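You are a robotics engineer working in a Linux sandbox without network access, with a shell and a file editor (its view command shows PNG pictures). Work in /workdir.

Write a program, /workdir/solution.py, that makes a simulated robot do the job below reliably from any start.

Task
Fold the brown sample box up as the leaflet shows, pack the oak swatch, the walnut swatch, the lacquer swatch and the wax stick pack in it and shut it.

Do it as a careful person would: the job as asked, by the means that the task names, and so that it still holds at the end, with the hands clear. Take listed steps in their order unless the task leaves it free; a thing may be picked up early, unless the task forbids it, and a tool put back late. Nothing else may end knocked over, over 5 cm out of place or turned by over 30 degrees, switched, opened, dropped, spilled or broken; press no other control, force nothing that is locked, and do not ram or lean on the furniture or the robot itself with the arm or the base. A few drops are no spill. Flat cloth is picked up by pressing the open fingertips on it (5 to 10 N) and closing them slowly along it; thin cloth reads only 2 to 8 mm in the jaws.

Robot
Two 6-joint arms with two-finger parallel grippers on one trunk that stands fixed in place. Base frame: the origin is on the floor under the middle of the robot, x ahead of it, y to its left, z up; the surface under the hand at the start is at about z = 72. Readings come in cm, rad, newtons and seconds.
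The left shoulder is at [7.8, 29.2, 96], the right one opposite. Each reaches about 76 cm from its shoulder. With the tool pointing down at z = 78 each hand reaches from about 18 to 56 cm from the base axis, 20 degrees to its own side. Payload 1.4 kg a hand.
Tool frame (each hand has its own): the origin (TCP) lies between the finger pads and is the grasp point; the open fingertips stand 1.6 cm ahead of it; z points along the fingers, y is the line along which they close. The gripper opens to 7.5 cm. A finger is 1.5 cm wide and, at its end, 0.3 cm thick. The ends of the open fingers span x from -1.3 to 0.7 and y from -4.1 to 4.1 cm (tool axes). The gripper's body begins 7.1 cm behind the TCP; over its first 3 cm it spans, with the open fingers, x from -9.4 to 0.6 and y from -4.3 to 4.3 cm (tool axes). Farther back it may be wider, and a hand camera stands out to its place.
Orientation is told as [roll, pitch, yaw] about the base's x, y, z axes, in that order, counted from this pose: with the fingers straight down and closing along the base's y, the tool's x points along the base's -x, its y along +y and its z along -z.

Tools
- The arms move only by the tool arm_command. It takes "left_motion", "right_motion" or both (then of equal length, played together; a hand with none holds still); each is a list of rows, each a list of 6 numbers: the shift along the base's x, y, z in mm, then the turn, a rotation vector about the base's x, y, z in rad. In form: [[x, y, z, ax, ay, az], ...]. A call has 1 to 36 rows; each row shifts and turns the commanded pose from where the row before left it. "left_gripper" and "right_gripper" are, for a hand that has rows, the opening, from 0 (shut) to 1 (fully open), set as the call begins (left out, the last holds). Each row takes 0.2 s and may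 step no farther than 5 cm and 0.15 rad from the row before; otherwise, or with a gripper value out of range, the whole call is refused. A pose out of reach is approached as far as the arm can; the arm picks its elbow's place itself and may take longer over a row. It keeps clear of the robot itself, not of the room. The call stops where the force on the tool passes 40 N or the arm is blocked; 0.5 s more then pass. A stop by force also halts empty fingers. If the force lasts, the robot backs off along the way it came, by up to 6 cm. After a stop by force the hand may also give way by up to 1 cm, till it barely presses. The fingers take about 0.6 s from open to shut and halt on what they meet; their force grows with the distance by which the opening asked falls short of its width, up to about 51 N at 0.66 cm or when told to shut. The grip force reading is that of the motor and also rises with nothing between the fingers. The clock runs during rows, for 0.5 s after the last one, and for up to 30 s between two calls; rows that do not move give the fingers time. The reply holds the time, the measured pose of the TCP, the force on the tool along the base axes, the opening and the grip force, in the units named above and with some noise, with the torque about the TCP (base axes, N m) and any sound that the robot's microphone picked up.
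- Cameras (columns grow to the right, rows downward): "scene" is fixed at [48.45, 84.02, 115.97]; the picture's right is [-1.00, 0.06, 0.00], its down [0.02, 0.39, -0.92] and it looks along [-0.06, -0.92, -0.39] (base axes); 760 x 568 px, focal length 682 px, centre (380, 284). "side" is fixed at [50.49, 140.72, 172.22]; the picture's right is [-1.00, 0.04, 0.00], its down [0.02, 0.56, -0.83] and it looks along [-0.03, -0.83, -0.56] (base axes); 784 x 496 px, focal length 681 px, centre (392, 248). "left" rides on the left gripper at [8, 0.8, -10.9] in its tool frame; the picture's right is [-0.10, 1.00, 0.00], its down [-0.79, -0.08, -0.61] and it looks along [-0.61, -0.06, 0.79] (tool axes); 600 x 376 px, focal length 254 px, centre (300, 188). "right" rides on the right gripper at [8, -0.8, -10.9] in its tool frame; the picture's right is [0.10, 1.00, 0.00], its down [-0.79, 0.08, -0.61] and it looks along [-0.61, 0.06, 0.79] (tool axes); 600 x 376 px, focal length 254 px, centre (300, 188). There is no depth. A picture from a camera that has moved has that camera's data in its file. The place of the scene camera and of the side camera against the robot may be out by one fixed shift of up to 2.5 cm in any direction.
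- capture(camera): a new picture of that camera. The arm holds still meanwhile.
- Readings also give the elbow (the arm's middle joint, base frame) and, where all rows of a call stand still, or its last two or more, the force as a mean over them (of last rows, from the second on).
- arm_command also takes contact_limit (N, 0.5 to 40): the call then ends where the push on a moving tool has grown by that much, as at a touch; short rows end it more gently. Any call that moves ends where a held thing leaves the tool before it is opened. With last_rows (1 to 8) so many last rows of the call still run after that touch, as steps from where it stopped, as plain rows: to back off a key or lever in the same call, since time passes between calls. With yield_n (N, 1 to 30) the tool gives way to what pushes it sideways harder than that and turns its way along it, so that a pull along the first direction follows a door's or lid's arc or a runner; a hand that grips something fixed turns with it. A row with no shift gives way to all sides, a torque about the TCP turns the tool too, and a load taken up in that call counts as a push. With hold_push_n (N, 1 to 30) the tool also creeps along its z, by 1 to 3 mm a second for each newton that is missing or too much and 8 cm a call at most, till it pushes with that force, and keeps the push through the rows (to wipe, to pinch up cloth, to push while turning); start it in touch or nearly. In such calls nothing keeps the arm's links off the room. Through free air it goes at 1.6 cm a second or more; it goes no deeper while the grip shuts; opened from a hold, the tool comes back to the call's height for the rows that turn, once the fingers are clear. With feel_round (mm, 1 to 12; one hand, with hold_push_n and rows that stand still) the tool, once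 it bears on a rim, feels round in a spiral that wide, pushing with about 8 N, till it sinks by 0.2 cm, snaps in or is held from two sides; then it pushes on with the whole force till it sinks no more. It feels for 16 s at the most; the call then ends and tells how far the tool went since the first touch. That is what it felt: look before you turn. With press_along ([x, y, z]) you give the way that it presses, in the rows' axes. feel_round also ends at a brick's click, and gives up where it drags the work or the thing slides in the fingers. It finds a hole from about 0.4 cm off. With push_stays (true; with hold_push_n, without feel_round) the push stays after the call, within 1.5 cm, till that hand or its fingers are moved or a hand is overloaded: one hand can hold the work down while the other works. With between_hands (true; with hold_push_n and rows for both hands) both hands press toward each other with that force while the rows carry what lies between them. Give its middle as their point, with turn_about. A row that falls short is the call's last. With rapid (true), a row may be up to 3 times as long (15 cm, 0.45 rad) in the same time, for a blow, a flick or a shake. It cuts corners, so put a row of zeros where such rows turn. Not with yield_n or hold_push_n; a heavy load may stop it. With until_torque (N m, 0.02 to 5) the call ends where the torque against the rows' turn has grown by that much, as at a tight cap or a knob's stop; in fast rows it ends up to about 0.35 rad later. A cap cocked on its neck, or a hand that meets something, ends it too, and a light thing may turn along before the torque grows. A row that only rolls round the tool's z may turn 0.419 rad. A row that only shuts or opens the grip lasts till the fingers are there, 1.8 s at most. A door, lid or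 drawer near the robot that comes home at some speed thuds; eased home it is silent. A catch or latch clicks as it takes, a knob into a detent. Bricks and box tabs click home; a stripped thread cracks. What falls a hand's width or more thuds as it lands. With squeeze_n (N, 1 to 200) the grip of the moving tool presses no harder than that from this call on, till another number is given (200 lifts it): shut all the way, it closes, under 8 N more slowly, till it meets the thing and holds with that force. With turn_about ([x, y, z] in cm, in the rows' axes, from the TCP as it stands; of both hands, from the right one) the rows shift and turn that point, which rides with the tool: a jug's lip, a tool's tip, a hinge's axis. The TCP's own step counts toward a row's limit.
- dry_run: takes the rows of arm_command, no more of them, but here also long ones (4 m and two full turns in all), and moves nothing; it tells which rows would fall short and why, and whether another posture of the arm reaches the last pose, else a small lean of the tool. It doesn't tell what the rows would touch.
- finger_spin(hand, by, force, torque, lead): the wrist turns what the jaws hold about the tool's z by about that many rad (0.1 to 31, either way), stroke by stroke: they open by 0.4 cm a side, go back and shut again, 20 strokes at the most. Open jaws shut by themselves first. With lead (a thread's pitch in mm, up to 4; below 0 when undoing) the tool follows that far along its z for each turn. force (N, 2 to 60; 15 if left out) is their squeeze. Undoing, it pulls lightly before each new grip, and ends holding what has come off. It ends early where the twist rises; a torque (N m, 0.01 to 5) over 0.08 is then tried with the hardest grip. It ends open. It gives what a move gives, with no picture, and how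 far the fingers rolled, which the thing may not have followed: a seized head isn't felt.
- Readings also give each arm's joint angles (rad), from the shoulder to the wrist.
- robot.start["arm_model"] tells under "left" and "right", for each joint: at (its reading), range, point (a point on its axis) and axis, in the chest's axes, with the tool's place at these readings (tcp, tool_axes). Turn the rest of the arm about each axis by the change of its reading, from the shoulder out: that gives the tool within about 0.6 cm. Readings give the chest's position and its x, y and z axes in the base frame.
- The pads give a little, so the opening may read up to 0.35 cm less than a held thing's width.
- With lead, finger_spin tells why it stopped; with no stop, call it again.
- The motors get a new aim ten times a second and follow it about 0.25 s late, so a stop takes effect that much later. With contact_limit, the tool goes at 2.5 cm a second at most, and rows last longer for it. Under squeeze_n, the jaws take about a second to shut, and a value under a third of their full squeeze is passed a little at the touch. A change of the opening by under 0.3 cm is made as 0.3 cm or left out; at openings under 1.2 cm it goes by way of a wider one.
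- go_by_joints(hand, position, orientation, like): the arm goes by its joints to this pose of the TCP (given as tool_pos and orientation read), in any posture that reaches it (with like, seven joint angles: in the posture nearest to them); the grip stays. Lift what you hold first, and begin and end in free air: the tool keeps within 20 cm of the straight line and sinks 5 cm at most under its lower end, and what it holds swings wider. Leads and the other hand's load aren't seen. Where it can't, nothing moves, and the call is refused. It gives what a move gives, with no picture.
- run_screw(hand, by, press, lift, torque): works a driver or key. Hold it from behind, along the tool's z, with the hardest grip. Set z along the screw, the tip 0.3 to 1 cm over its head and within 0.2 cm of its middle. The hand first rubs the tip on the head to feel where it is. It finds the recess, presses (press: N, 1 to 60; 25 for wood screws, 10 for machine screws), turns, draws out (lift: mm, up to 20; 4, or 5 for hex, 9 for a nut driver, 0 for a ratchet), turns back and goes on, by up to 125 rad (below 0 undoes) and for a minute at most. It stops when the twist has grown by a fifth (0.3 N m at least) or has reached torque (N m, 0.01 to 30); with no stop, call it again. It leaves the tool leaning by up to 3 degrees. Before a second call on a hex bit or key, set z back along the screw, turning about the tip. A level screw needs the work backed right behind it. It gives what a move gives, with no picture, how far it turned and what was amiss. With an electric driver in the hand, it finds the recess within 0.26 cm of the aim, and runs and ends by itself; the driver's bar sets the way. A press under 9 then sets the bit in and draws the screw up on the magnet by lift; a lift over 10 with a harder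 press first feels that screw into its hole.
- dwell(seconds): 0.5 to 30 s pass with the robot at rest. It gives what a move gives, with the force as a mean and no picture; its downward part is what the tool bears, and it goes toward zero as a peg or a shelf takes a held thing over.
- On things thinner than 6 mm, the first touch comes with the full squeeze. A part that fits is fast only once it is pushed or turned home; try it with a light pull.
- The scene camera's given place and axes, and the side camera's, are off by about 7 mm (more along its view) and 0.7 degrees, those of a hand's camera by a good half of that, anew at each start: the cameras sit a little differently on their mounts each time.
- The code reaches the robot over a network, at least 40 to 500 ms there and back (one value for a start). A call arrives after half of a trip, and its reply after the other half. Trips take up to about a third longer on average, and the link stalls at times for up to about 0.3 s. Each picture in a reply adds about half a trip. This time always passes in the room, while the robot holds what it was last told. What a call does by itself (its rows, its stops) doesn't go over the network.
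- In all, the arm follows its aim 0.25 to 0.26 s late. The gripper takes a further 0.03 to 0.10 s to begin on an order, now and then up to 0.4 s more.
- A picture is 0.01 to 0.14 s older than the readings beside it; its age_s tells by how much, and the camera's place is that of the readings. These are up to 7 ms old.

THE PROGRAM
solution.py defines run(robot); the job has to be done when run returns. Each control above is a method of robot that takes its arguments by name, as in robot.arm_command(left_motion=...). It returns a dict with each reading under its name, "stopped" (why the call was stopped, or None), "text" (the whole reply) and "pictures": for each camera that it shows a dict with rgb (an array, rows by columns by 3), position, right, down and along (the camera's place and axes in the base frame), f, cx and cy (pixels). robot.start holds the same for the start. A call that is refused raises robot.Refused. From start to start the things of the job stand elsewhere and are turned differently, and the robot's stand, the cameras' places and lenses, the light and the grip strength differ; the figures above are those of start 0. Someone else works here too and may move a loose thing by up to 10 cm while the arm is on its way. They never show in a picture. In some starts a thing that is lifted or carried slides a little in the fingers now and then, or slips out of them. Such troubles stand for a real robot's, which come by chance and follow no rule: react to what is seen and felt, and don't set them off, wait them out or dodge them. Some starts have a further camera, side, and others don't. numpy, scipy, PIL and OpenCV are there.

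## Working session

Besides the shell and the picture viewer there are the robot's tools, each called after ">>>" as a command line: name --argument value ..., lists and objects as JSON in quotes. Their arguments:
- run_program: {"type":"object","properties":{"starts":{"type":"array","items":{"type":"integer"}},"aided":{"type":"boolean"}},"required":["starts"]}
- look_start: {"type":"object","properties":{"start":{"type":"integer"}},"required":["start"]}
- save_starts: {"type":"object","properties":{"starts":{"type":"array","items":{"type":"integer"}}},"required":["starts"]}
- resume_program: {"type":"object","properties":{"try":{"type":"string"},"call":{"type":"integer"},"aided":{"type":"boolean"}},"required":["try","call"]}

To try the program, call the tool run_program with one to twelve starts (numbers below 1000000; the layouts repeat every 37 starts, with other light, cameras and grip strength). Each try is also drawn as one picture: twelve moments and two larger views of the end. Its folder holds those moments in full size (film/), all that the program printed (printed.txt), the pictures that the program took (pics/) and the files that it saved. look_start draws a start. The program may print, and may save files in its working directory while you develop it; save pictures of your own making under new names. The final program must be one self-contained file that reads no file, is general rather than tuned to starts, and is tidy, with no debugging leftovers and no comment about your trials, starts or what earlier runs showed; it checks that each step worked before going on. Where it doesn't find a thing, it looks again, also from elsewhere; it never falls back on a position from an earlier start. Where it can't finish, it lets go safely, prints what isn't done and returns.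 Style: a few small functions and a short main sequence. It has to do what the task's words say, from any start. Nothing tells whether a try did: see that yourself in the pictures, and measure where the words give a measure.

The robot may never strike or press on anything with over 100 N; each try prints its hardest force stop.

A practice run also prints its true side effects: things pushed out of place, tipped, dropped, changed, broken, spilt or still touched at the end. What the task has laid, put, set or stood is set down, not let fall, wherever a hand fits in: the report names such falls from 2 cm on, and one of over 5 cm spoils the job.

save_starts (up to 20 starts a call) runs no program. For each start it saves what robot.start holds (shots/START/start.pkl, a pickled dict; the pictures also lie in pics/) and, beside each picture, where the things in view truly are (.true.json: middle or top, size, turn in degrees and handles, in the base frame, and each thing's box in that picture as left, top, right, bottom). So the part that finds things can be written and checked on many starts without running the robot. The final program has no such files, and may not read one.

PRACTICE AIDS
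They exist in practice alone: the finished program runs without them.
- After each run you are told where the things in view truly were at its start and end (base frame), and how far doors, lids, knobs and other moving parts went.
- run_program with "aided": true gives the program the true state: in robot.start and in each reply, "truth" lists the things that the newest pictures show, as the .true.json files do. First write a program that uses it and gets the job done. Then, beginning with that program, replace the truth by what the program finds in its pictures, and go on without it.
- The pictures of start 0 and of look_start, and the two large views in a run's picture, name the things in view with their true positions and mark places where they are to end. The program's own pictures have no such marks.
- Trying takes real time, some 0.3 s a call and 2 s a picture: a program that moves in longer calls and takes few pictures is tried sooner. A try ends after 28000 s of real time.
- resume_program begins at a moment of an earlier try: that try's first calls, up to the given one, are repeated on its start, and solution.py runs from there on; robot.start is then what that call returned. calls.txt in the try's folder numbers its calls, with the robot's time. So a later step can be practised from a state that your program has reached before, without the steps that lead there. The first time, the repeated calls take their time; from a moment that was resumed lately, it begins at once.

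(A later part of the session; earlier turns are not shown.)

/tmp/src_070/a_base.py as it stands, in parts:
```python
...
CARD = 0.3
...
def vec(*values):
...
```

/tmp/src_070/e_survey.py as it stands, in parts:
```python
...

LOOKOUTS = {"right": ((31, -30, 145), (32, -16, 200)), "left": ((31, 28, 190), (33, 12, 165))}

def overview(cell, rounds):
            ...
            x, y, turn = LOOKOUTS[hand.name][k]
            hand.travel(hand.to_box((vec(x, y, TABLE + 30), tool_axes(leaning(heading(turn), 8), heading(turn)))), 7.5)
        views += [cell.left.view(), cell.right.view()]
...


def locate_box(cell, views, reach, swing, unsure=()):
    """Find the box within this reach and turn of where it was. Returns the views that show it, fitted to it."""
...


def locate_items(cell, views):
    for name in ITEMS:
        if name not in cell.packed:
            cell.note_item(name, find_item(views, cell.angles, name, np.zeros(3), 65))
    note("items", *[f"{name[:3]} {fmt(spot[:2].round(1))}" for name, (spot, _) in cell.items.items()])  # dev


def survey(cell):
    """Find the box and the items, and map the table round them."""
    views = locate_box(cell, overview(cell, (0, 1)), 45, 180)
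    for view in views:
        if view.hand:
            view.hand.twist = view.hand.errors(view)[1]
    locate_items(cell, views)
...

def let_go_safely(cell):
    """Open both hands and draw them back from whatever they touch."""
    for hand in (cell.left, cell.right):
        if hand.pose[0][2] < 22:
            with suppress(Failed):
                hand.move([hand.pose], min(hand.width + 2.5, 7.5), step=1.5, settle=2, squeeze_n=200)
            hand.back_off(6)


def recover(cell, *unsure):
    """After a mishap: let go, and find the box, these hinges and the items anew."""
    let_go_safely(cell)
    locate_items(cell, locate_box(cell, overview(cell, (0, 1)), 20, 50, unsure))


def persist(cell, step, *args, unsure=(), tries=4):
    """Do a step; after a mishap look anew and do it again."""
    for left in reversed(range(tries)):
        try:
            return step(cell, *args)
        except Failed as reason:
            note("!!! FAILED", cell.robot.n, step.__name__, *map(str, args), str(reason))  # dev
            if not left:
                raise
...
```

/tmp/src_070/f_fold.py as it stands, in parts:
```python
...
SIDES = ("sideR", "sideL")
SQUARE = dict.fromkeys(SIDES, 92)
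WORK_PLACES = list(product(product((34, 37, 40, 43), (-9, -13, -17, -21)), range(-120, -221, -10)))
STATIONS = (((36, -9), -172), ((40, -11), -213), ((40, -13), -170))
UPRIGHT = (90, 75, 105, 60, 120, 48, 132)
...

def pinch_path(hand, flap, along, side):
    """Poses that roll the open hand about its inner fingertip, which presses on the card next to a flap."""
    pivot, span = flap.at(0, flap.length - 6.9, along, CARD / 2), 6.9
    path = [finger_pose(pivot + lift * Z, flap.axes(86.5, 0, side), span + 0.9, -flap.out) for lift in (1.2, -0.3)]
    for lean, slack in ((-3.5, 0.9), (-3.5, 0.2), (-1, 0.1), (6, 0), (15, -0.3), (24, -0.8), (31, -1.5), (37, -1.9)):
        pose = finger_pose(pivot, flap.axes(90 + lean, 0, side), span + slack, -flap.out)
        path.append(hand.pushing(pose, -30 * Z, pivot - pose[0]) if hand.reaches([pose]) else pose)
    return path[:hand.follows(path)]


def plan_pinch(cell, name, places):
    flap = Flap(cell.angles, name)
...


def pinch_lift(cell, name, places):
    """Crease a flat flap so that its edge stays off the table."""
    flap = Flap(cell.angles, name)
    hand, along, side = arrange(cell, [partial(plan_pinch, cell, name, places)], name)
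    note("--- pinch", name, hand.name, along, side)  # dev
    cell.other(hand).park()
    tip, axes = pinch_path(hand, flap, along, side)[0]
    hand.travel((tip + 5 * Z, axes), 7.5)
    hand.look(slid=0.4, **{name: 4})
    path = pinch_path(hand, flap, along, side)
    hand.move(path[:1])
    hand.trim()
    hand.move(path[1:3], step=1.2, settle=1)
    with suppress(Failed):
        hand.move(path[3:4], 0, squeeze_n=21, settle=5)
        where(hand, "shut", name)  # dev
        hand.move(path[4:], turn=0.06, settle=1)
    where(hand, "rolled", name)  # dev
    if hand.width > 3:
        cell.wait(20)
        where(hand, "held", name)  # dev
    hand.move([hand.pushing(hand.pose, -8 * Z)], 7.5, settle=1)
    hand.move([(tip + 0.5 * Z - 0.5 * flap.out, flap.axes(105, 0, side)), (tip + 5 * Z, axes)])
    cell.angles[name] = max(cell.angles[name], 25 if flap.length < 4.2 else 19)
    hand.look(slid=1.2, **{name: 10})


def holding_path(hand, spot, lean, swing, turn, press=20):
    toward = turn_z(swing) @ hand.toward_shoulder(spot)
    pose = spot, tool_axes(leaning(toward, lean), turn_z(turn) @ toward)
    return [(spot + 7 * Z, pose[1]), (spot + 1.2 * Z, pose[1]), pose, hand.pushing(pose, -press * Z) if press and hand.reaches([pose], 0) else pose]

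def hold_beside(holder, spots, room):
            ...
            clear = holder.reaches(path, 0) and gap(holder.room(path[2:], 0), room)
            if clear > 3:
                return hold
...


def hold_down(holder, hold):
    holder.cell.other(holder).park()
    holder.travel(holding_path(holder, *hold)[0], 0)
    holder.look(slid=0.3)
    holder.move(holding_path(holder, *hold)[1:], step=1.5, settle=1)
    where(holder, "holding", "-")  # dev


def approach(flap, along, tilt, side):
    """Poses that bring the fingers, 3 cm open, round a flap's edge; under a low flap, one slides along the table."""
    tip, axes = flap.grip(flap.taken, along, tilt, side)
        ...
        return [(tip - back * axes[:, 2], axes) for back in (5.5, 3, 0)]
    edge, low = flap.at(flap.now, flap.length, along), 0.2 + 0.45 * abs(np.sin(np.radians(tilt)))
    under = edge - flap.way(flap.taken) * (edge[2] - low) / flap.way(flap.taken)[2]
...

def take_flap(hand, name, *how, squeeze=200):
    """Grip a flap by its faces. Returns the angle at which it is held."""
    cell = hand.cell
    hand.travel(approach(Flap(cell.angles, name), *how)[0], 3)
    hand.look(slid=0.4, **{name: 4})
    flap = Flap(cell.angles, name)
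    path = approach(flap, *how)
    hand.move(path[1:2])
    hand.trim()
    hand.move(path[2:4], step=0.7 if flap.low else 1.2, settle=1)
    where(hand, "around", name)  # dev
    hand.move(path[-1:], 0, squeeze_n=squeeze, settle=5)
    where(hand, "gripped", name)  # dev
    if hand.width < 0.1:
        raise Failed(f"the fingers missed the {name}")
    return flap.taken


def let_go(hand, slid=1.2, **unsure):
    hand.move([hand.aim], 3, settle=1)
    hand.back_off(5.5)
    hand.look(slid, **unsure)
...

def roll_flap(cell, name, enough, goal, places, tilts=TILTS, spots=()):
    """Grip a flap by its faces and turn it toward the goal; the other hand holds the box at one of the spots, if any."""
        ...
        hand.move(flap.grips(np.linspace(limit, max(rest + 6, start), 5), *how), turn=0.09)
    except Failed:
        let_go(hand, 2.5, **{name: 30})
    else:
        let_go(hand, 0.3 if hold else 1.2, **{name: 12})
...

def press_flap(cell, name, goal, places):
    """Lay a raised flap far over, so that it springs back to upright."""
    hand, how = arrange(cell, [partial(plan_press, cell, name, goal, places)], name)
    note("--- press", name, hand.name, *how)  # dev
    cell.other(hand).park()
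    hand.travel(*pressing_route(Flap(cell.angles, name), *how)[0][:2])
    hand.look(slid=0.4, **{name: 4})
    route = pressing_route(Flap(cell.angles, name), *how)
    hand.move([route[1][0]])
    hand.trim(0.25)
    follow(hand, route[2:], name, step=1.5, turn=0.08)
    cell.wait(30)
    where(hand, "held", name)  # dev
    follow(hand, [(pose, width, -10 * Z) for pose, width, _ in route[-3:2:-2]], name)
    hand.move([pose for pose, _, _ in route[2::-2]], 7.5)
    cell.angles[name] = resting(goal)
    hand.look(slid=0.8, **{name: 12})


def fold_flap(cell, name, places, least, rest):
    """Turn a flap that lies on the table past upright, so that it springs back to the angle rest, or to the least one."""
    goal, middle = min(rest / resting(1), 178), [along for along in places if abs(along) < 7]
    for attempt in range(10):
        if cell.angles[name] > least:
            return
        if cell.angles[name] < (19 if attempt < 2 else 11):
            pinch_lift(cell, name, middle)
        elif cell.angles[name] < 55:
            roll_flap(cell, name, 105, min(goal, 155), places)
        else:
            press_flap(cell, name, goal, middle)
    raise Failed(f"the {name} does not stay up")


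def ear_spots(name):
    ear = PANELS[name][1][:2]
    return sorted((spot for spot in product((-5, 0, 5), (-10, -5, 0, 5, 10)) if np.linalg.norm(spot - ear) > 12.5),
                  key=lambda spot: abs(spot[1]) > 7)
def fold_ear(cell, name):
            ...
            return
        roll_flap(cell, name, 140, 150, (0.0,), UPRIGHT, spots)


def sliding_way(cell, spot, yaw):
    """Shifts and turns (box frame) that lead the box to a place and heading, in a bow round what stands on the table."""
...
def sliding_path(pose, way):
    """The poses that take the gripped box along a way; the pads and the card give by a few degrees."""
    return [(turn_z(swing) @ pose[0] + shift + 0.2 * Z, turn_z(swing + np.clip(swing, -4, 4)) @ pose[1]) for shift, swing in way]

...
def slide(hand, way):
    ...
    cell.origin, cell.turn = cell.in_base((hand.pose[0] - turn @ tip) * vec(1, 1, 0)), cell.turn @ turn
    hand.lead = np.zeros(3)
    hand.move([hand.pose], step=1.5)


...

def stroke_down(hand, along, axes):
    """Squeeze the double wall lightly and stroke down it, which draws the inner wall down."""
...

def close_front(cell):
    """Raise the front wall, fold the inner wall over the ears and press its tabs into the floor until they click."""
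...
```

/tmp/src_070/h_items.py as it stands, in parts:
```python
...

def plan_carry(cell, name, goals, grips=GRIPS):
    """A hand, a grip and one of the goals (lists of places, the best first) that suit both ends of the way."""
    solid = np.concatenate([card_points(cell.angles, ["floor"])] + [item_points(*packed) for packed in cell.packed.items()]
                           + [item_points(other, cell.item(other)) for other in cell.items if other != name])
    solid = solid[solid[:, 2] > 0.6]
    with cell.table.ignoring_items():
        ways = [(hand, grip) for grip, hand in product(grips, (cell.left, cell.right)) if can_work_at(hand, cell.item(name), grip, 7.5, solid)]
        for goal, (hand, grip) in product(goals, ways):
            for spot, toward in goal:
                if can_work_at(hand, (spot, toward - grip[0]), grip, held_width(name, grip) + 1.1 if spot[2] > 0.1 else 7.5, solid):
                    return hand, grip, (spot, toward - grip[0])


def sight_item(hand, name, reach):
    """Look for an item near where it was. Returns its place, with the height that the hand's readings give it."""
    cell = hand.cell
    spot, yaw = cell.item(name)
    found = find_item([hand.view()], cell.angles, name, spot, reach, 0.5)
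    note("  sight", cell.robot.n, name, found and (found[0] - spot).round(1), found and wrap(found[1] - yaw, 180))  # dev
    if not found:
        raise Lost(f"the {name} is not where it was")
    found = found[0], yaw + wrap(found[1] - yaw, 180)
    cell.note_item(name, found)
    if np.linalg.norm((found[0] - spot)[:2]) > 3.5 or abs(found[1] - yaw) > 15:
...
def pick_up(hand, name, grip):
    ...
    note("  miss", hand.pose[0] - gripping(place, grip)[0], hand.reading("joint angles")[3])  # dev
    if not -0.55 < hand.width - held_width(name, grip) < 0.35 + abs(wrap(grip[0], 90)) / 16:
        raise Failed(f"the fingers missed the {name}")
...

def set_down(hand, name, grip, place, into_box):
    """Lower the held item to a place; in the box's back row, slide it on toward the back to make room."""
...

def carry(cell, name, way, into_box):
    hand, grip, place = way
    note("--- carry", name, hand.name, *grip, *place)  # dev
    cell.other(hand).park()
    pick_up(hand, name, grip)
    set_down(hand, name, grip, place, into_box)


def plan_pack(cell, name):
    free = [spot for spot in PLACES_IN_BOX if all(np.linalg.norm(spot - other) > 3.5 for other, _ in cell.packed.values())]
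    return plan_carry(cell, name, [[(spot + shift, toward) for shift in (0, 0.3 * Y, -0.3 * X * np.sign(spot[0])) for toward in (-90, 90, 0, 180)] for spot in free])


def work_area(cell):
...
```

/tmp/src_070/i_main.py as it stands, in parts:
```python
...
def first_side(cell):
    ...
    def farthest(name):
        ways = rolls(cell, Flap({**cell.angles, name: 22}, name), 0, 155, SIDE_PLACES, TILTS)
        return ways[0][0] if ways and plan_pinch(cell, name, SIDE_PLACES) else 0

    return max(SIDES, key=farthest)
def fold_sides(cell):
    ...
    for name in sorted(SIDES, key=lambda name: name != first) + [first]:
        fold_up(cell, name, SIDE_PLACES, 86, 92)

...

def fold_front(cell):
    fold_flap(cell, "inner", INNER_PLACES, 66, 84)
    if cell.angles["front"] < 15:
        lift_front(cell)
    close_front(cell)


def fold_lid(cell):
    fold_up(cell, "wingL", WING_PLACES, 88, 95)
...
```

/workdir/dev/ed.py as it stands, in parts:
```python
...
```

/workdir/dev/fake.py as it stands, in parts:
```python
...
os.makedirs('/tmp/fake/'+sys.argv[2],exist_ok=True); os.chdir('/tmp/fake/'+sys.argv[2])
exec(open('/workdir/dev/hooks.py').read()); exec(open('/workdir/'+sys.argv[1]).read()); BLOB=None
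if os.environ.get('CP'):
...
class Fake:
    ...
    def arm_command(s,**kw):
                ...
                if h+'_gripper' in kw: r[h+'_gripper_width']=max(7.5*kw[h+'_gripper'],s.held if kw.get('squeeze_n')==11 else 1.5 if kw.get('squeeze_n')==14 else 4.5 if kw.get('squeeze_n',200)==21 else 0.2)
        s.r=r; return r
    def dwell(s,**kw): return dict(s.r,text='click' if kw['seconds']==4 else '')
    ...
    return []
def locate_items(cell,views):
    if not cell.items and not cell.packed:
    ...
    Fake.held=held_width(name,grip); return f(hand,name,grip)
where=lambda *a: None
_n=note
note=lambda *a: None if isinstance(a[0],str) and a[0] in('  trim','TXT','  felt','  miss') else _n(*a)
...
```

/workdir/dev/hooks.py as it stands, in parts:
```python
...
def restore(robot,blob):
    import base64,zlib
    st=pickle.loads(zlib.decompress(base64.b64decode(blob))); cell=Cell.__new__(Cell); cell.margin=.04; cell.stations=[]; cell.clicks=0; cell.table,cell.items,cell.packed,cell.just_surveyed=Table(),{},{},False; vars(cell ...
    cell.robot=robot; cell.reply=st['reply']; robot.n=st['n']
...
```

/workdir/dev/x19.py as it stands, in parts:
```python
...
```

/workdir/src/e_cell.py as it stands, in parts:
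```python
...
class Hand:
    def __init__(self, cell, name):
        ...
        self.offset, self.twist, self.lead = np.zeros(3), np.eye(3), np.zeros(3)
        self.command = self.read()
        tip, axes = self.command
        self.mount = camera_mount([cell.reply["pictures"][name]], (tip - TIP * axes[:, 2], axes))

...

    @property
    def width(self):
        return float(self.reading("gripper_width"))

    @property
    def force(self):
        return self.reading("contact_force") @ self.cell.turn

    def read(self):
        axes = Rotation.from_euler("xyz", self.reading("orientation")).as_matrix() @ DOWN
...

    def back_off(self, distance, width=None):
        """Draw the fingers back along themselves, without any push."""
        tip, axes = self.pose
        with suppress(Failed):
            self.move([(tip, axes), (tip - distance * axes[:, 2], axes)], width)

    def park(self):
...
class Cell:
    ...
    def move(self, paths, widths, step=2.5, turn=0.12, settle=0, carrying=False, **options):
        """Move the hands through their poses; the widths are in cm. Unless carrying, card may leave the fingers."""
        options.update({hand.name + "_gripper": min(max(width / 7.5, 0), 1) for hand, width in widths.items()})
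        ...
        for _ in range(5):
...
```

```bash
cd /workdir; cat > /tmp/e.py <<'E'
exec(open('/workdir/dev/ed.py').read())
f='e_survey.py'
sub(f,'''LOOKOUTS = {"right": ((31, -30, 145), (32, -16, 200)), "left": ((31, 28, 190), (33, 12, 165))}''',
'''LOOKOUTS = {"right": ((31, -30, 145), (32, -16, 200), (36, -38, 190), (42, -14, 150)),
            "left": ((31, 28, 190), (33, 12, 165), (42, 14, 210), (36, 38, 170))}''')
sub(f,'''heading(turn)))), 7.5)''','''heading(turn)))), 7.5 * (k % 2))''')
func(f,'locate_box','''
def locate_box(cell, views, reach, swing):
    """Find the box within this reach and turn of where it was. Returns the views that show it, fitted to it."""
    vague = [name for name in HINGES if cell.doubts.get(name, 0) > 5]
    spot, yaw, views = find_box(views, cell.angles, reach, np.arange(-swing, swing, 5), vague)
    cell.origin, cell.turn, cell.just_surveyed = cell.in_base(spot), cell.turn @ turn_z(yaw), True
    for name in vague:
        scan_hinge(views, cell.angles, name, cell.doubts[name])
        cell.doubts[name] = 12
    for view in views:
        fit_view(view, cell.angles, np.zeros(3), vec(1, 1, 1, 1, 1, 1), {}, (4, 3))
    note("located", cell.robot.n, len(views), cell.origin[:2], cell.yaw, box_error(cell), angs(cell.angles), "TRUE", angs(true_angles()))  # dev
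    return views
''')
func(f,'locate_items','''
def locate_items(cell, views):
    """Find the items that are still to be packed, first near where they were. Returns whether all are in view."""
    seen = True
    for name in [name for name in ITEMS if name not in cell.packed]:
        place = name in cell.items and find_item(views, cell.angles, name, cell.item(name)[0], 12)
        place = place or find_item(views, cell.angles, name, np.zeros(3), 65)
        if place:
            cell.note_item(name, place)
        seen = seen and bool(place)
    note("items", seen, *[f"{name[:3]} {fmt(spot[:2].round(1))}" for name, (spot, _) in cell.items.items()])  # dev
    return seen
''')
sub(f,'''    locate_items(cell, views)
    covered''','''    if not locate_items(cell, views):
        locate_items(cell, views + overview(cell, (2, 3)))
    covered''')
func(f,'let_go_safely','''
def let_go_safely(cell):
    """Put down what the hands hold, open them and draw them back from whatever they touch."""
    for hand in (cell.left, cell.right):
        with suppress(Failed):
            while hand.loaded and hand.aim[0][2] > max(hand.pose[0][2] - 0.8, 0):
                hand.move([(hand.aim[0] - 0.7 * Z, hand.aim[1])], settle=1, carrying=True)
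        if hand.pose[0][2] < 22:
            with suppress(Failed):
                hand.relax()
                hand.move([hand.aim], min(hand.width + 2.5, 7.5), settle=2, squeeze_n=200)
            hand.back_off(6)
''')
func(f,'recover','''
def recover(cell, *unsure):
    """After a mishap: let go, and find the box, these hinges and the items anew."""
    let_go_safely(cell)
    cell.doubt(**dict.fromkeys(unsure, 35))
    views = locate_box(cell, overview(cell, (0, 1)), 20, 50)
    if not locate_items(cell, views):
        locate_items(cell, views + overview(cell, (2, 3)))
''')
sub(f,'''            recover(cell, *unsure)
''','''            if not isinstance(reason, Moved):
                with suppress(Failed):
                    recover(cell, *unsure)
''')
f='e_cell.py'
sub(f,'''    def read(self):''','''    @property
    def loaded(self):
        """Whether the fingers press on something as wide as an item."""
        return self.width > 3.3 and self.reading("grasp_force") > 5

    def read(self):''')
sub(f,'''    def back_off(self, distance, width=None):
        """Draw the fingers back along themselves, without any push."""
        tip, axes = self.pose
        with suppress(Failed):
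            self.move([(tip, axes), (tip - distance * axes[:, 2], axes)], width)
''','''    def relax(self):
        """Stay in place, without any push."""
        self.lead = np.zeros(3)
        self.move([self.pose], settle=1)

    def back_off(self, distance):
        """Draw the fingers back along themselves, without any push."""
        tip, axes = self.pose
        with suppress(Failed):
            self.move([(tip, axes), (tip - distance * axes[:, 2], axes)])
''')

f='f_fold.py'
func(f,'pinch_path','''
def pinch_path(hand, flap, along, side):
    """Poses that roll the open hand about its inner fingertip, which presses on the card next to a flap."""
    pivot, span = flap.at(0, flap.length - 6.9, along, CARD / 2), 6.9
    path = [finger_pose(pivot + lift * Z, flap.axes(86.5, 0, side), span + 0.9, -flap.out) for lift in (1.4, -0.3)]
    for lean, slack in ((-3.5, 0.9), (-3.5, 0.2), (-1, 0.1), (6, 0), (15, -0.3), (24, -0.8), (31, -1.5), (37, -1.9)):
        pose = finger_pose(pivot, flap.axes(90 + lean, 0, side), span + slack, -flap.out)
        path.append(hand.pushing(pose, -28 * Z, pivot - pose[0]))
    return path
''')
func(f,'plan_pinch','''
def plan_pinch(cell, name, places, facing=1.0):
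    """How many poses of a pinch can be taken, and how; a hand that rolls toward its shoulder has less hold."""
    flap = Flap(cell.angles, name)
    ways = [(hand.follows(pinch_path(hand, flap, along, side)), hand, along, side)
            for hand, along, side in product((cell.right, cell.left), places, (1, -1))
            if -flap.out @ hand.toward_shoulder(flap.at(0, 0, along)) <= facing]
    return max((way for way in ways if way[0] >= 9), key=lambda way: way[0], default=None)
''')
func(f,'pinch_lift','''
def pinch_lift(cell, name, places):
    """Crease a flat flap so that its edge stays off the table."""
    count, hand, along, side = arrange(cell, [partial(plan_pinch, cell, name, places, facing) for facing in (0.57, 1.0)], name)
    note("--- pinch", name, hand.name, along, side, count)  # dev
    cell.other(hand).park()
    flap = Flap(cell.angles, name)
    tip, axes = pinch_path(hand, flap, along, side)[0]
    hand.travel((tip + 5 * Z, axes), 7.5)
    hand.look(0.4)
    hand.move([(tip, axes)])
    hand.trim()
    hand.touch((tip, axes))
    path = pinch_path(hand, flap, along, side)[:count]
    with suppress(Failed):
        hand.move(path[1:3], step=1.2, settle=1)
        hand.ease(30)
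        hand.move(path[3:4], 0, squeeze_n=21, settle=5)
        where(hand, "shut", name)  # dev
        hand.move(path[4:], turn=0.06, settle=1)
    where(hand, "rolled", name)  # dev
    if hand.width > 3.8:
        cell.wait(20)
        where(hand, "held", name)  # dev
        cell.angles[name] = max(cell.angles[name], 25 if flap.length < 4.2 else 19)
    else:
        cell.angles[name] += 6
    hand.move([hand.pushing(hand.pose, -8 * Z)], 7.5, settle=1)
    hand.move([(tip + 0.3 * Z - 0.5 * flap.out, flap.axes(105, 0, side)), (tip + 5 * Z, axes)])
    hand.look(1.2, **{name: 10})
''')
sub(f,'''            if clear > 3:''','''            if clear > 4.5:''')
func(f,'hold_down','''
def hold_down(holder, hold):
    holder.cell.other(holder).park()
    holder.travel(holding_path(holder, *hold)[0], 0)
    holder.look(0.3)
    holder.move(holding_path(holder, *hold)[1:2], step=1.5)
    holder.touch(holding_path(holder, *hold)[2], CARD)
    holder.move(holding_path(holder, *hold)[3:], step=1.5, settle=1)
    where(holder, "holding", "-")  # dev
''')
sub(f,'''    edge, low = flap.at(flap.now, flap.length, along), 0.2 + 0.45''','''    edge, low = flap.at(flap.now, flap.length, along), 0.3 + 0.45''')
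func(f,'take_flap','''
def take_flap(hand, name, *how, squeeze=200):
    """Grip a flap by its faces. Returns the angle at which it is held."""
    cell = hand.cell
    hand.travel(approach(Flap(cell.angles, name), *how)[0], 3)
    hand.look(0.4, **{name: 4})
    flap = Flap(cell.angles, name)
    path = approach(flap, *how)
    hand.move(path[1:2])
    hand.trim()
    if flap.low and cell.supported(path[2][0], 1.5):
        hand.touch(path[2])
    hand.move(path[2:4], step=0.7 if flap.low else 1.2, settle=1)
    where(hand, "around", name)  # dev
    hand.move(path[-1:], 0, squeeze_n=squeeze, step=0.6, settle=4)
    where(hand, "gripped", name)  # dev
    if hand.width < 0.1:
        cell.doubt(**{name: 40})
        raise Failed(f"the fingers missed the {name}")
    return flap.taken
''')
func(f,'let_go','''
def let_go(hand, slid=1.2, **doubts):
    hand.move([hand.aim], 3, settle=1)
    hand.back_off(5.5)
    hand.look(slid, **doubts)


def note_fold(cell, name, most):
    """Expect a crease to spring back from this angle; the flaps on it may have been bent on the way."""
    cell.angles[name] = max(cell.angles[name], resting(most))
    cell.doubt(**{hinge: 12 for hinge in HINGES if name in (hinge, PANELS[hinge][0])})
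''')
func(f,'roll_flap','''
def turn_flap(hand, flap, start, limit, how, push):
    """Turn a gripped flap as far as it goes toward the limit, hold it there until the crease has set, and ease it back."""
    with suppress(Failed):
        for angles in np.linspace(start, limit, 10)[1:].reshape(3, 3):
            hand.ease()
            hand.move([hand.pushing(pose, -push * Z) for pose in flap.grips(angles, *how)], turn=0.07)
    most = flap.angle(flap.point - hand.aim[1][:, 2])
    where(hand, "rolled", flap.name, PANELS[flap.name][0])  # dev
    hand.cell.wait(5 if flap.upright else 30)
    where(hand, "held", flap.name, PANELS[flap.name][0])  # dev
    note_fold(hand.cell, flap.name, most)
    hand.move(flap.grips(np.linspace(most, max(resting(most) + 6, start), 5), *how), turn=0.09)


def roll_flap(cell, name, enough, goal, places, tilts=TILTS, spots=()):
    """Grip a flap by its faces and turn it toward the goal; the other hand holds the box at one of the spots, if any."""
    limit, hand, how, hold = arrange(cell, [partial(plan_roll, cell, name, least, goal, places, tilts, spots) for least in (enough, 0)], name)
    note("--- roll", name, limit, hand.name, *how, *(hold or ()))  # dev
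    hold_down(cell.other(hand), hold) if hold else cell.other(hand).park()
    slid = 0.3 if hold else 1.2
    try:
        start = take_flap(hand, name, *how)
        turn_flap(hand, Flap({**cell.angles, **SQUARE}, name), start, limit, how, 0 if hold else 3)
    except Failed as reason:
        note("  roll failed", str(reason))  # dev
        cell.doubt(**{name: 30})
        slid = 2.5
    let_go(hand, slid)
    if hold:
        hand.park()
        cell.other(hand).back_off(7)
''')
sub(f,"    except Failed as reason:\n        note(\"  roll failed\", str(reason))  # dev\n","    except Failed:\n        note(\"  roll failed\")  # dev\n")
func(f,'press_flap','''
def press_flap(cell, name, goal, places):
    """Lay a raised flap far over, so that it springs back to upright; the hand falls short of the goal by a little."""
    hand, how = arrange(cell, [partial(plan_press, cell, name, goal, places)], name)
    note("--- press", name, hand.name, *how)  # dev
    cell.other(hand).park()
    hand.travel(*pressing_route(Flap(cell.angles, name), *how)[0][:2])
    hand.look(0.4, **{name: 4})
    route = pressing_route(Flap(cell.angles, name), *how)
    hand.move([route[1][0]])
    hand.trim(0.25)
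    hand.touch(route[2][0], CARD)
    with suppress(Failed):
        follow(hand, route[3:], name, step=1.5, turn=0.08)
    cell.wait(30)
    where(hand, "held", name)  # dev
    note_fold(cell, name, goal - 13)
    with suppress(Failed):
        follow(hand, [(pose, width, -10 * Z) for pose, width, _ in route[-3:2:-2]], name)
    hand.move([pose for pose, _, _ in route[2::-2]], 7.5)
    hand.look(0.8)
''')
func(f,'fold_flap','''
def fold_flap(cell, name, places, least, rest):
    """Turn a flap that lies on the table past upright, so that it springs back to the angle rest, or to the least one."""
    goal, middle, rolled, presses = rest / resting(1), [along for along in places if abs(along) < 7], False, 0
    for attempt in range(10):
        flap, farthest = Flap(cell.angles, name), min(goal, 155)
        if flap.now > least - 2 * max(presses - 1, 0):
            return
        if flap.now < (17 if attempt < 2 else 11):
            pinch_lift(cell, name, middle)
        elif flap.now < 55 or not rolled and rolls(cell, flap, farthest - 5, farthest, places, TILTS):
            roll_flap(cell, name, 105, farthest, places)
            rolled = True
        else:
            press_flap(cell, name, min(goal + 13 + 5 * presses, 182), middle)
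            presses += 1
    raise Failed(f"the {name} does not stay up")
''')
sub(f,'''        roll_flap(cell, name, 140, 150, (0.0,), UPRIGHT, spots)
''','''        roll_flap(cell, name, 140, 150, (0.0,), UPRIGHT, spots)
    if cell.angles[name] <= 70:
        raise Failed(f"the {name} does not stay folded")
''')
sub(f,"shift + 0.2 * Z, turn_z","shift + 0.5 * Z, turn_z")
sub(f,'''    hand.lead = np.zeros(3)
    hand.move([hand.pose], step=1.5)
''','''    hand.relax()
''')
func(f,'stroke_down','''
def stroke_down(hand, along, axes, squeeze):
    """Squeeze the double wall and stroke down it, which draws the inner wall down."""
    (high, width, _), (low, _, force) = stroking_route(along, axes)
    hand.relax()
    hand.move([high], max(width, hand.width + 0.6 * (squeeze > 13)), settle=1)
    hand.trim(0.7, 1.2)
    hand.lead = np.zeros(3)
    where(hand, "high", "front", "inner", "top")  # dev
    with suppress(Failed):
        hand.move([high], 0, squeeze_n=squeeze, settle=6)
        where(hand, "soft", "front", "inner", "top")  # dev
        hand.move([hand.pushing(low, force)], step=1, settle=2)
    where(hand, "down", "front", "inner", "top")  # dev
''')
func(f,'close_front','''
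def turn_in(hand, how):
    """Raise the front wall and turn the inner wall over the ears. Returns the hand's axes."""
    cell = hand.cell
    hand.travel(*closing_route(cell.angles, *how)[0][:2])
    hand.look(inner=4, front=4)
    route = closing_route(cell.angles, *how)
    hand.move([route[1][0]], step=1.2)
    hand.touch(route[2][0])
    hand.move([route[3][0]])
    hand.trim(0.25)
    follow(hand, route[4:], "front inner top", step=0.9, turn=0.08)
    cell.wait(1)
    if hand.width > 2.9:
        cell.angles.update(front=45, inner=100)
        raise Failed("the inner wall does not go over the ears")
    cell.angles.update(front=90, inner=175)
    return route[-1][0][1]


def press_top(hand, top):
    route = topping_route(*top)
    hand.back_off(8)
    hand.travel(*route[0][:2])
    with suppress(Lost):
        hand.look(0.3, inner=6)
    hand.move([route[1][0]], step=1.5)
    hand.trim()
    with suppress(Failed):
        follow(hand, route[2:], "front inner top", step=1, settle=1)


def close_front(cell):
    """Raise the front wall, fold the inner wall over the ears and press its tabs into the floor until they click."""
    how, hold, top = arrange(cell, [partial(plan_close, cell)], "front wall")
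    note("--- close front", *how, *hold, *top)  # dev
    hand, helper, clicks = cell.left, cell.right, cell.clicks
    hold_down(helper, hold)
    axes = turn_in(hand, how)
    stroke_down(hand, how[0], axes, 13)
    if cell.clicks == clicks:
        press_top(helper, top)
    for attempt in range(6):
        if cell.clicks == clicks:
            stroke_down(hand, how[0], axes, 14 + 10 * attempt * (hand.width > 1.6))
            cell.wait(4)
    cell.locked = LOCKED if cell.clicks > clicks else {}
    cell.angles.update(cell.locked or dict(front=55, inner=110))
    cell.doubts = {name: doubt for name, doubt in cell.doubts.items() if name not in cell.locked}
    hand.relax()
    hand.move([(hand.aim[0] + 0.5 * Z, axes)], 4, settle=1)
    helper.back_off(6)
    helper.park()
    hand.back_off(7)
    if not cell.locked:
        raise Failed("the tabs of the front wall did not click")
    hand.look(1.0)

''')
sub(f,'''SQUARE = dict.fromkeys(SIDES, 92)
''','''SQUARE = dict.fromkeys(SIDES, 92)
LOCKED = {**dict.fromkeys(SIDES + ("fearR", "fearL", "front"), 90.0), "inner": 180.0}
''')
f='i_main.py'
func(f,'fold_front','''
def fold_front(cell):
    if not cell.locked:
        fold_flap(cell, "inner", INNER_PLACES, 66, 84)
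        if cell.angles["front"] < 15:
            lift_front(cell)
        close_front(cell)
''')
sub(f,'''        return ways[0][0] if ways and plan_pinch(cell, name, SIDE_PLACES) else 0
''','''        return ways[0][0] + 30 * bool(plan_pinch(cell, name, SIDE_PLACES, 0.57)) if ways and plan_pinch(cell, name, SIDE_PLACES) else 0
''')
sub(f,"SIDE_PLACES, 86, 92","SIDE_PLACES, 85, 92")
E
python3 /tmp/e.py; tail -c 300 src/f_fold.py; grep -n "stroking_route(how\|def stroking_route" src/f_fold.py
```

```text
t in cell.doubts.items() if name not in cell.locked}
    hand.relax()
    hand.move([(hand.aim[0] + 0.5 * Z, axes)], 4, settle=1)
    helper.back_off(6)
    helper.park()
    hand.back_off(7)
    if not cell.locked:
        raise Failed("the tabs of the front wall did not click")
    hand.look(1.0)
494:def stroking_route(along, axes):
514:        stroke = stroking_route(how[0], route[-1][0][1])
```

```bash
cd /workdir; cat > /tmp/e.py <<'E'
exec(open('/workdir/dev/ed.py').read())
f='h_items.py'
func(f,'plan_carry','''
def plan_carry(cell, name, goals, grips=GRIPS):
    """A hand, a grip, and a few of the goals (lists of places, the best first) that suit both ends of the way."""
    solid = np.concatenate([card_points(cell.angles, ["floor"])] + [item_points(*packed) for packed in cell.packed.items()]
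                           + [item_points(other, cell.item(other)) for other in cell.items if other != name])
    solid = solid[solid[:, 2] > 0.6]

    def suited(hand, grip, goal):
        return next(((spot, toward - grip[0]) for spot, toward in goal if can_work_at(
            hand, (spot, toward - grip[0]), grip, held_width(name, grip) + 1.1 if spot[2] > 0.1 else 7.5, solid)), None)

    with cell.table.ignoring_items():
        ways = [(hand, grip) for grip, hand in product(grips, (cell.left, cell.right)) if can_work_at(hand, cell.item(name), grip, 7.5, solid)]
        for hand, grip in (way for goal, way in product(goals, ways) if suited(*way, goal)):
            places = []
            for goal in goals:
                if len(places) < 3 and all(np.linalg.norm(goal[0][0] - spot) > 5 for spot, _ in places):
                    places += filter(None, [suited(hand, grip, goal)])
            return hand, grip, places
''')
sub(f,'''    found = found[0], yaw + wrap(found[1] - yaw, 180)
''','''    found = found[0], yaw + wrap(found[1] - yaw, 90)
''')
sub(f,'''    if not -0.55 < hand.width - held_width(name, grip) < 0.35 + abs(wrap(grip[0], 90)) / 16:''',
'''    if not ITEMS[name][0] - 0.55 < hand.width < ITEMS[name][1] + 0.35 + abs(wrap(grip[0], 90)) / 16:''')
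func(f,'set_down','''
def bring_over(hand, grip, place, into_box):
    """Bring the held item to just above a place. Returns whether nothing lies in its way there."""
    hand.travel(gripping(place, grip, 7 if into_box else 4), load=True)
    if into_box:
        with suppress(Lost):
            hand.look(0.3)
    for lift in (5.5, 2.8) if into_box else (2.8,):
        hand.move([gripping(place, grip, lift)], step=0.8, carrying=True)
        hand.trim(0.25)
    hand.move([gripping(place, grip, 0.6)], step=0.5, settle=1, carrying=True)
    where(hand, "over", "-")  # dev
    return hand.pose[0][2] < hand.aim[0][2] + 0.7


def set_down(hand, name, grip, place, into_box):
    """Lower the held item and let go; in the box's back row, first slide it on toward the back to make room."""
    width, back_row = hand.width, into_box and place[0][1] > 0
    place = place[0] + 1.3 * Y * back_row, place[1]
    hand.move([gripping(place, grip, 0.6), gripping(place, grip, -0.5)], step=0.4, settle=1, carrying=True)
    where(hand, "set", "-")  # dev
    if not hand.loaded:
        raise Slipped(f"the {name} left the fingers")
    hand.move([gripping(place, grip, -0.1)], width + 1.2 if into_box else 7.5, settle=2, squeeze_n=200)
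    place = place[0] - 0.3 * Y * back_row, place[1] + 90 * (abs(width - held_width(name, grip)) > 0.65 + abs(wrap(grip[0], 90)) / 16)
    if into_box:
        hand.cell.packed[name] = place
    else:
        hand.cell.note_item(name, place)
    tip, axes = hand.aim
    hand.move([(tip + 2.5 * Z - 0.8 * Y * into_box, axes), (tip + 7 * Z - 1.3 * Y * into_box, axes)], step=1.2)
''')
func(f,'carry','''
def carry(cell, name, way, into_box):
    """Take an item to the first of its places that proves to be free."""
    hand, grip, places = way
    note("--- carry", name, hand.name, *grip, *places[0], len(places))  # dev
    cell.other(hand).park()
    pick_up(hand, name, grip)
    for place in places:
        if bring_over(hand, grip, place, into_box) or place is places[-1]:
            return set_down(hand, name, grip, place, into_box)
        note("  blocked place")  # dev
        hand.move([gripping(place, grip, 7)], step=1, carrying=True)
''')
E
python3 /tmp/e.py; grep -h "picked\|  set " runs/070*/log.txt | head -20 | cut -c1-120; sed -i 's/^def locate_items(cell,views):/def locate_items(cell,views):\n    return locate_items2(cell,views) or True\ndef locate_items2(cell,views):/' dev/fake.py; python3 - <<'E'
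p='/workdir/dev/fake.py'; s=open(p).read()
s=s.replace("        s.r=r; return r","                if h+'_gripper' in kw: r[h+'_grasp_force']=10. if kw[h+'_gripper']==0 else 0.\n        s.r=r; return r")
s=s.replace("where=lambda *a: None","where=lambda *a: None\nHand.touch=lambda self,pose,height=0: self.move([pose])")
open(p,'w').write(s)
p='/workdir/dev/hooks.py'; s=open(p).read()
s=s.replace("cell.clicks=0;","cell.clicks=0; cell.doubts={}; cell.locked={};")
open(p,'w').write(s)
E
dev/dry x19.py 0 6 10 12
```

```text
  picked 19 r tip [-15.3,-20.3,0.4] w 3.92 g 12 F [1,0,0]  boxerr [0.4,-0.2] 0.2
  set 23 r tip [11.1,44.0,0.3] w 3.92 g 11 F [0,-1,1]  boxerr [0.4,-0.2] 0.2
  picked 34 l tip [-26.5,-14.5,0.7] w 4.46 g 13 F [-1,1,2]  boxerr [0.4,-0.2] 0.2
  set 37 l tip [-33.1,-17.4,0.7] w 4.46 g 14 F [0,0,3]  boxerr [0.4,-0.2] 0.2
  picked 18 l tip [-22.8,-13.5,0.7] w 4.46 g 12 F [0,1,2]  boxerr [-0.0,-0.6] -1.1
  set 21 l tip [-41.2,-29.9,0.6] w 4.46 g 12 F [1,-2,3]  boxerr [-0.0,-0.6] -1.1
  picked 749 l tip [-22.9,-33.4,0.1] w 4.49 g 13 F [0,0,1]  boxerr [-0.6,-0.5] -2.2
  set 757 l tip [-3.3,5.2,1.1] w 4.46 g 12 F [-1,1,2]  boxerr [-0.6,-0.5] -2.2
  picked 18 r tip [-18.8,-16.1,0.4] w 4.46 g 14 F [0,0,1]  boxerr [0.8,-0.0] -3.3
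  set 21 r tip [36.3,11.4,0.6] w 4.46 g 14 F [0,-2,2]  boxerr [0.8,-0.0] -3.3
  picked 31 r tip [-18.8,-0.4,0.4] w 4.46 g 15 F [-1,0,0]  boxerr [0.8,-0.0] -3.3
  set 34 r tip [50.9,2.5,0.5] w 4.46 g 14 F [0,0,2]  boxerr [0.8,-0.0] -3.3
  picked 18 l tip [-21.3,-17.3,0.4] w 4.47 g 15 F [-1,0,0]  boxerr [-0.3,-0.1] -0.4
  set 22 l tip [-53.5,-7.7,0.4] w 4.47 g 15 F [1,0,2]  boxerr [-0.3,-0.1] -0.4
  picked 32 l tip [-21.0,-2.1,0.5] w 4.47 g 15 F [0,1,1]  boxerr [-0.3,-0.1] -0.4
  set 36 l tip [-29.8,-1.3,1.1] w 4.47 g 10 F [1,1,4]  boxerr [-0.3,-0.1] -0.4
  picked 47 r tip [-20.3,10.9,0.6] w 3.95 g 7 F [-1,0,-2]  boxerr [-0.3,-0.1] -0.4
  set 50 r tip [36.5,18.6,0.4] w 3.95 g 8 F [1,-1,2]  boxerr [-0.3,-0.1] -0.4
0  carry 3 steer 2 haz 0 unr 0 9.0s | plan_pinch  | FAILED 202 fold_ear bearR the bearR does not stay folded
6  carry 3 steer 3 haz 0 unr 11 14.4s | plan_pinch  | FAILED 184 fold_ear bearR the bearR does not stay folded
10  carry 1 steer 2 haz 0 unr 16 9.7s | plan_pinch  | FAILED 179 fold_ear bearR the bearR does not stay folded
12  carry 0 steer 1 haz 0 unr 15 7.8s |  | FAILED 142 fold_ear bearR the bearR does not stay folded
```

```bash
cd /workdir; cat > /tmp/e.py <<'E'
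exec(open('/workdir/dev/ed.py').read())
sub('f_fold.py','''    most = flap.angle(flap.point - hand.aim[1][:, 2])
''','''    most = 90 + np.degrees(rotvec(hand.aim[1] @ flap.grip(90, *how)[1].T) @ np.cross(flap.out, flap.up))
''')
func('f_fold.py','angle','    def XXX(self): pass','    ')
sub('f_fold.py','    def XXX(self): pass\n\n','')
sub('e_cell.py','''        """Whether the fingers press on something as wide as an item."""
        return self.width > 3.3 and self.reading("grasp_force") > 5
''','''        """Whether the fingers are shut on something as wide as an item."""
        return self.opening == 0 and self.width > 3.3
''')
sub('e_cell.py','''        self.command = self.read()
        tip, axes = self.command
''','''        self.command, self.opening = self.read(), self.width
        tip, axes = self.command
''')
sub('e_cell.py','''        options.update({hand.name + "_gripper": min(max(width / 7.5, 0), 1) for hand, width in widths.items()})
''','''        for hand, width in widths.items():
            hand.opening, options[hand.name + "_gripper"] = width, min(max(width / 7.5, 0), 1)
''')
E
python3 /tmp/e.py; grep -n "\.angle(" src/*.py;  dev/dry x19.py 0 6 10 12; grep -B1 UNREACH /tmp/fake/out12.txt | cut -c1-100 | uniq -w 10 | head -30
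```

```text
0 FINISHED 496 carry 7 steer 6 haz 3 unr 1 13.5s | plan_pinch plan_pinch plan_press  | 
6 FINISHED 478 carry 7 steer 6 haz 3 unr 1 15.6s | plan_pinch plan_pinch plan_press  | 
10 FINISHED 466 carry 5 steer 6 haz 3 unr 1 13.3s | plan_pinch plan_pinch plan_press  | 
12 FINISHED 458 carry 5 steer 5 haz 2 unr 0 13.1s | plan_pinch plan_press  | 
```

```bash
cd /workdir; grep -e '^---' -e hazards -e UNREACH /tmp/fake/out0.txt | cut -c1-120; (time dev/dry x19.py 1 2 3 4 5 7 8 9 11 13 14 15 16 17 18 19 20 21 22 23 24 25 26 27 28 29 30 31 32 33 34 35 36) 2>&1 | cut -c1-170
```

```text
--- carry wax stick pack right 90 12 1 0 [10.9,43.81,0.0] -158.81 3
--- carry oak swatch left 270 12 1 0 [-33.33,-17.43,0.0] -317.44 2
--- carry lacquer swatch left 270 30 1 0 [-45.28,-14.23,0.0] -310.89 3
--- pinch sideL right 2 1 10
--- roll sideL 146.42 left 5 -42 -1
--- arrange plan_pinch (37, -17) -150
--- steer sideL right 11 3 0 -1 to (37, -17) -150 room 4.47
--- pinch sideR right 2 -1 10
--- roll sideR 124.96 right 5 30 -1
--- press sideR right 168.93 2 1
--- steer sideR right 11 3 0 -1 to (36, -9) -172 room 4.47
--- roll bearR 150.0 right 0.0 90 1 [-5.0,-10.0,0.3] 26 0 45
--- roll bearL 150.0 right 0.0 75 -1 [0.0,-10.0,0.3] 36 45 45
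UNREACH left [26.73,5.88,74.85]
--- roll fearL 150.0 left 0.0 75 -1 [0.0,10.0,0.3] 36 45 -85
  hazards left 3
--- steer sideR right 11 3 0 1 to (40, -11) -213 room 3.44
--- roll fearR 150.0 left 0.0 105 1 [-5.0,10.0,0.3] 12 0 -45
--- arrange plan_pinch (37, -9) -210
--- steer sideR right 11 3 0 1 to (37, -9) -210 room 3.93
--- pinch inner left 4.7 1 10
--- roll inner 138.61 left 0 15 1
--- lift front left 0 15 1 [0.0,5.0,0.3] 36 45 45
--- close front 2 35 1 [2.0,5.0,0.3] 30 35 -85 -6 12 135 65
--- pinch wingL right -0.5 1 9
  hazards left 2
--- roll wingL 138.83 right -0.5 0 1
--- arrange plan_press (40, -9) -210
--- steer sideR right 11 3 0 1 to (40, -9) -210 room 8.94
--- press wingL right 174.02 1.5 1
--- steer sideR right 11 3 0 1 to (40, -13) -170 room 6.0
--- pinch tuck right 0 1 10
--- roll tuck 132.2 right 3 0 1
--- pinch wingR right 1.5 1 10
--- roll wingR 138.83 right 1.5 -30 1
--- press wingR right 174.02 1.5 1
--- raise right wingL 1.5 15 1 -35 [4.0,-1.0,0.3] 26 0 -45
--- carry oak swatch left 270 36 1 0 [-3.2,3.3,0.3] -360 3
  hazards left 1
--- carry walnut swatch left 90 30 1 0 [3.2,3.3,0.3] -180 3
--- carry lacquer swatch left 270 30 1 0 [-3.2,-2.6,0.3] -360 2
--- carry wax stick pack right 90 12 1 0 [3.2,-2.6,0.3] -180 1
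--- shut 30 75 0 [-0.0,0.47,-0.88] [1.0,0.0,0.0]
1 FINISHED 494 carry 7 steer 6 haz 2 unr 0 14.5s | plan_pinch plan_pinch plan_press  | 
2 FINISHED 494 carry 7 steer 6 haz 3 unr 1 14.6s | plan_pinch plan_pinch plan_press  | 
3 FINISHED 481 carry 6 steer 6 haz 4 unr 1 15.4s | plan_pinch plan_pinch plan_press  | 
4  carry 2 steer 6 haz 2 unr 0 15.3s | plan_pinch plan_pinch plan_press  | FAILED 402 pack walnut swatch the walnut swatch is out of reach
5 FINISHED 619 carry 9 steer 13 haz 8 unr 2 70.4s | plan_pinch plan_roll plan_roll plan_roll plan_roll plan_pinch plan_roll plan_close plan_roll plan_press  | 
7 FINISHED 456 carry 6 steer 5 haz 3 unr 0 13.3s | plan_pinch plan_press  | 
8 FINISHED 491 carry 8 steer 6 haz 3 unr 1 13.8s | plan_pinch plan_pinch plan_press  | 
9 FINISHED 467 carry 6 steer 6 haz 2 unr 0 15.6s | plan_pinch plan_pinch plan_press  | 
11 FINISHED 483 carry 6 steer 6 haz 2 unr 0 14.1s | plan_pinch plan_pinch plan_press  | 
13 FINISHED 488 carry 7 steer 7 haz 4 unr 0 21.5s | plan_roll plan_pinch plan_close plan_pinch  | 
14 FINISHED 528 carry 7 steer 9 haz 4 unr 0 15.5s | plan_pinch plan_roll plan_roll plan_pinch plan_close plan_pinch  | 
15 FINISHED 482 carry 6 steer 6 haz 3 unr 1 17.5s | plan_pinch plan_pinch plan_press  | 
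16 FINISHED 496 carry 6 steer 6 haz 2 unr 0 12.4s | plan_roll plan_pinch plan_press  | 
17 FINISHED 478 carry 6 steer 6 haz 2 unr 0 13.4s | plan_pinch plan_pinch plan_press  | 
18 FINISHED 471 carry 6 steer 5 haz 3 unr 0 12.5s | plan_pinch plan_press  | 
19 FINISHED 512 carry 7 steer 6 haz 2 unr 0 12.8s | plan_pinch plan_pinch plan_press  | 
20 FINISHED 494 carry 7 steer 6 haz 2 unr 0 15.6s | plan_pinch plan_pinch plan_press  | 
21 FINISHED 485 carry 5 steer 8 haz 2 unr 0 15.4s | plan_pinch plan_pinch plan_roll plan_close plan_press  | 
22 FINISHED 466 carry 5 steer 6 haz 3 unr 1 13.3s | plan_pinch plan_pinch plan_press  | 
23 FINISHED 508 carry 8 steer 6 haz 5 unr 0 13.0s | plan_pinch plan_pinch plan_press  | 
24 FINISHED 452 carry 6 steer 5 haz 3 unr 1 13.3s | plan_pinch plan_press  | 
25 FINISHED 482 carry 7 steer 6 haz 4 unr 1 16.4s | plan_pinch plan_pinch plan_press  | 
26 FINISHED 541 carry 7 steer 10 haz 7 unr 0 18.7s | plan_pinch plan_roll plan_roll plan_roll plan_pinch plan_close plan_pinch  | 
27 FINISHED 487 carry 6 steer 6 haz 5 unr 0 12.6s | plan_roll plan_pinch plan_press  | 
28 FINISHED 485 carry 5 steer 6 haz 2 unr 0 13.2s | plan_pinch plan_pinch plan_press  | 
29 FINISHED 467 carry 6 steer 6 haz 3 unr 1 16.2s | plan_pinch plan_pinch plan_press  | 
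30 FINISHED 575 carry 7 steer 12 haz 9 unr 0 34.6s | plan_roll plan_roll plan_roll plan_roll plan_roll plan_pinch plan_roll plan_lift plan_close  | 
31 FINISHED 461 carry 5 steer 5 haz 4 unr 0 12.9s | plan_pinch plan_press  | 
32 FINISHED 456 carry 6 steer 5 haz 3 unr 0 32.2s | plan_pinch plan_press  | 
33 FINISHED 491 carry 5 steer 9 haz 3 unr 0 21.6s | plan_pinch plan_roll plan_roll plan_pinch plan_close  | 
34 FINISHED 491 carry 7 steer 8 haz 5 unr 0 29.9s | plan_pinch plan_pinch plan_roll plan_close plan_roll  | 
35 FINISHED 496 carry 7 steer 6 haz 2 unr 0 17.7s | plan_pinch plan_pinch plan_press  | 
36 FINISHED 466 carry 5 steer 6 haz 2 unr 0 15.2s | plan_pinch plan_pinch plan_press  | 

real	5m15.536s
user	10m17.389s
sys	0m2.527s
```

```bash
cd /workdir; grep -e '^---' -e FAILED /tmp/fake/out4.txt | cut -c1-120 | sed -n '1,3p;24,40p'; python3 - <<'E'
import sys; sys.path.insert(0,'/workdir/dev')
from common import *
import numpy as np
for st in range(37):
    S,T=load(st)
    out=[]
    for n in ("oak swatch","walnut swatch","lacquer swatch","wax stick pack"):
        c=np.array(T[n]['centre'][:2]); d=min(np.linalg.norm(c-(6,30)),np.linalg.norm(c-(6,-30)))
        if d>63: out.append('%s (%.0f,%.0f) d%.0f'%(n[:3],*c,d))
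    if out: print(st,*out)
E
```

```text
--- pinch sideR right -2 1 10
--- roll sideR 137.83 right 2 -30 1
--- press sideR right 168.93 -2 1
--- press wingL right 174.02 1.5 1
--- steer sideR right 11 3 0 1 to (40, -13) -170 room 12.68
--- pinch tuck right 0 1 10
--- roll tuck 132.2 right 3 0 1
--- pinch wingR right 1.5 1 10
--- roll wingR 138.83 right 1.5 -30 1
--- press wingR right 174.02 1.5 1
--- raise right wingL 1.5 15 1 -35 [4.0,-1.0,0.3] 26 0 -45
--- carry oak swatch left 76 46 1 1.2 [-11.7,-20.28,0.0] -112.57 3
--- carry oak swatch right 180 30 1 0 [-3.2,3.3,0.3] -270 3
!!! FAILED 402 pack walnut swatch the walnut swatch is out of reach
!!! FAILED 405 pack walnut swatch the walnut swatch is out of reach
!!! FAILED 408 pack walnut swatch the walnut swatch is out of reach
!!! FAILED 411 pack walnut swatch the walnut swatch is out of reach
!!! FAILED 411 pack walnut swatch the walnut swatch is out of reach
!!! FAILED 411 pack walnut swatch the walnut swatch is out of reach
2 wax (69,4) d68
3 wal (68,2) d68 wax (74,14) d70
4 wal (76,14) d72 lac (65,2) d66
8 wal (70,6) d69
9 wax (64,-4) d64
10 wax (66,11) d63
12 oak (78,22) d72
14 wal (71,6) d69
15 wax (74,14) d70
17 lac (75,20) d70 wax (66,8) d64
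18 wal (68,11) d65
19 lac (68,7) d66
22 wax (65,3) d65
23 wax (66,-6) d64
26 wax (69,5) d68
31 oak (68,18) d64
34 wal (73,20) d67 lac (65,-4) d64 wax (71,6) d70
35 oak (72,27) d66 wal (70,11) d67
```

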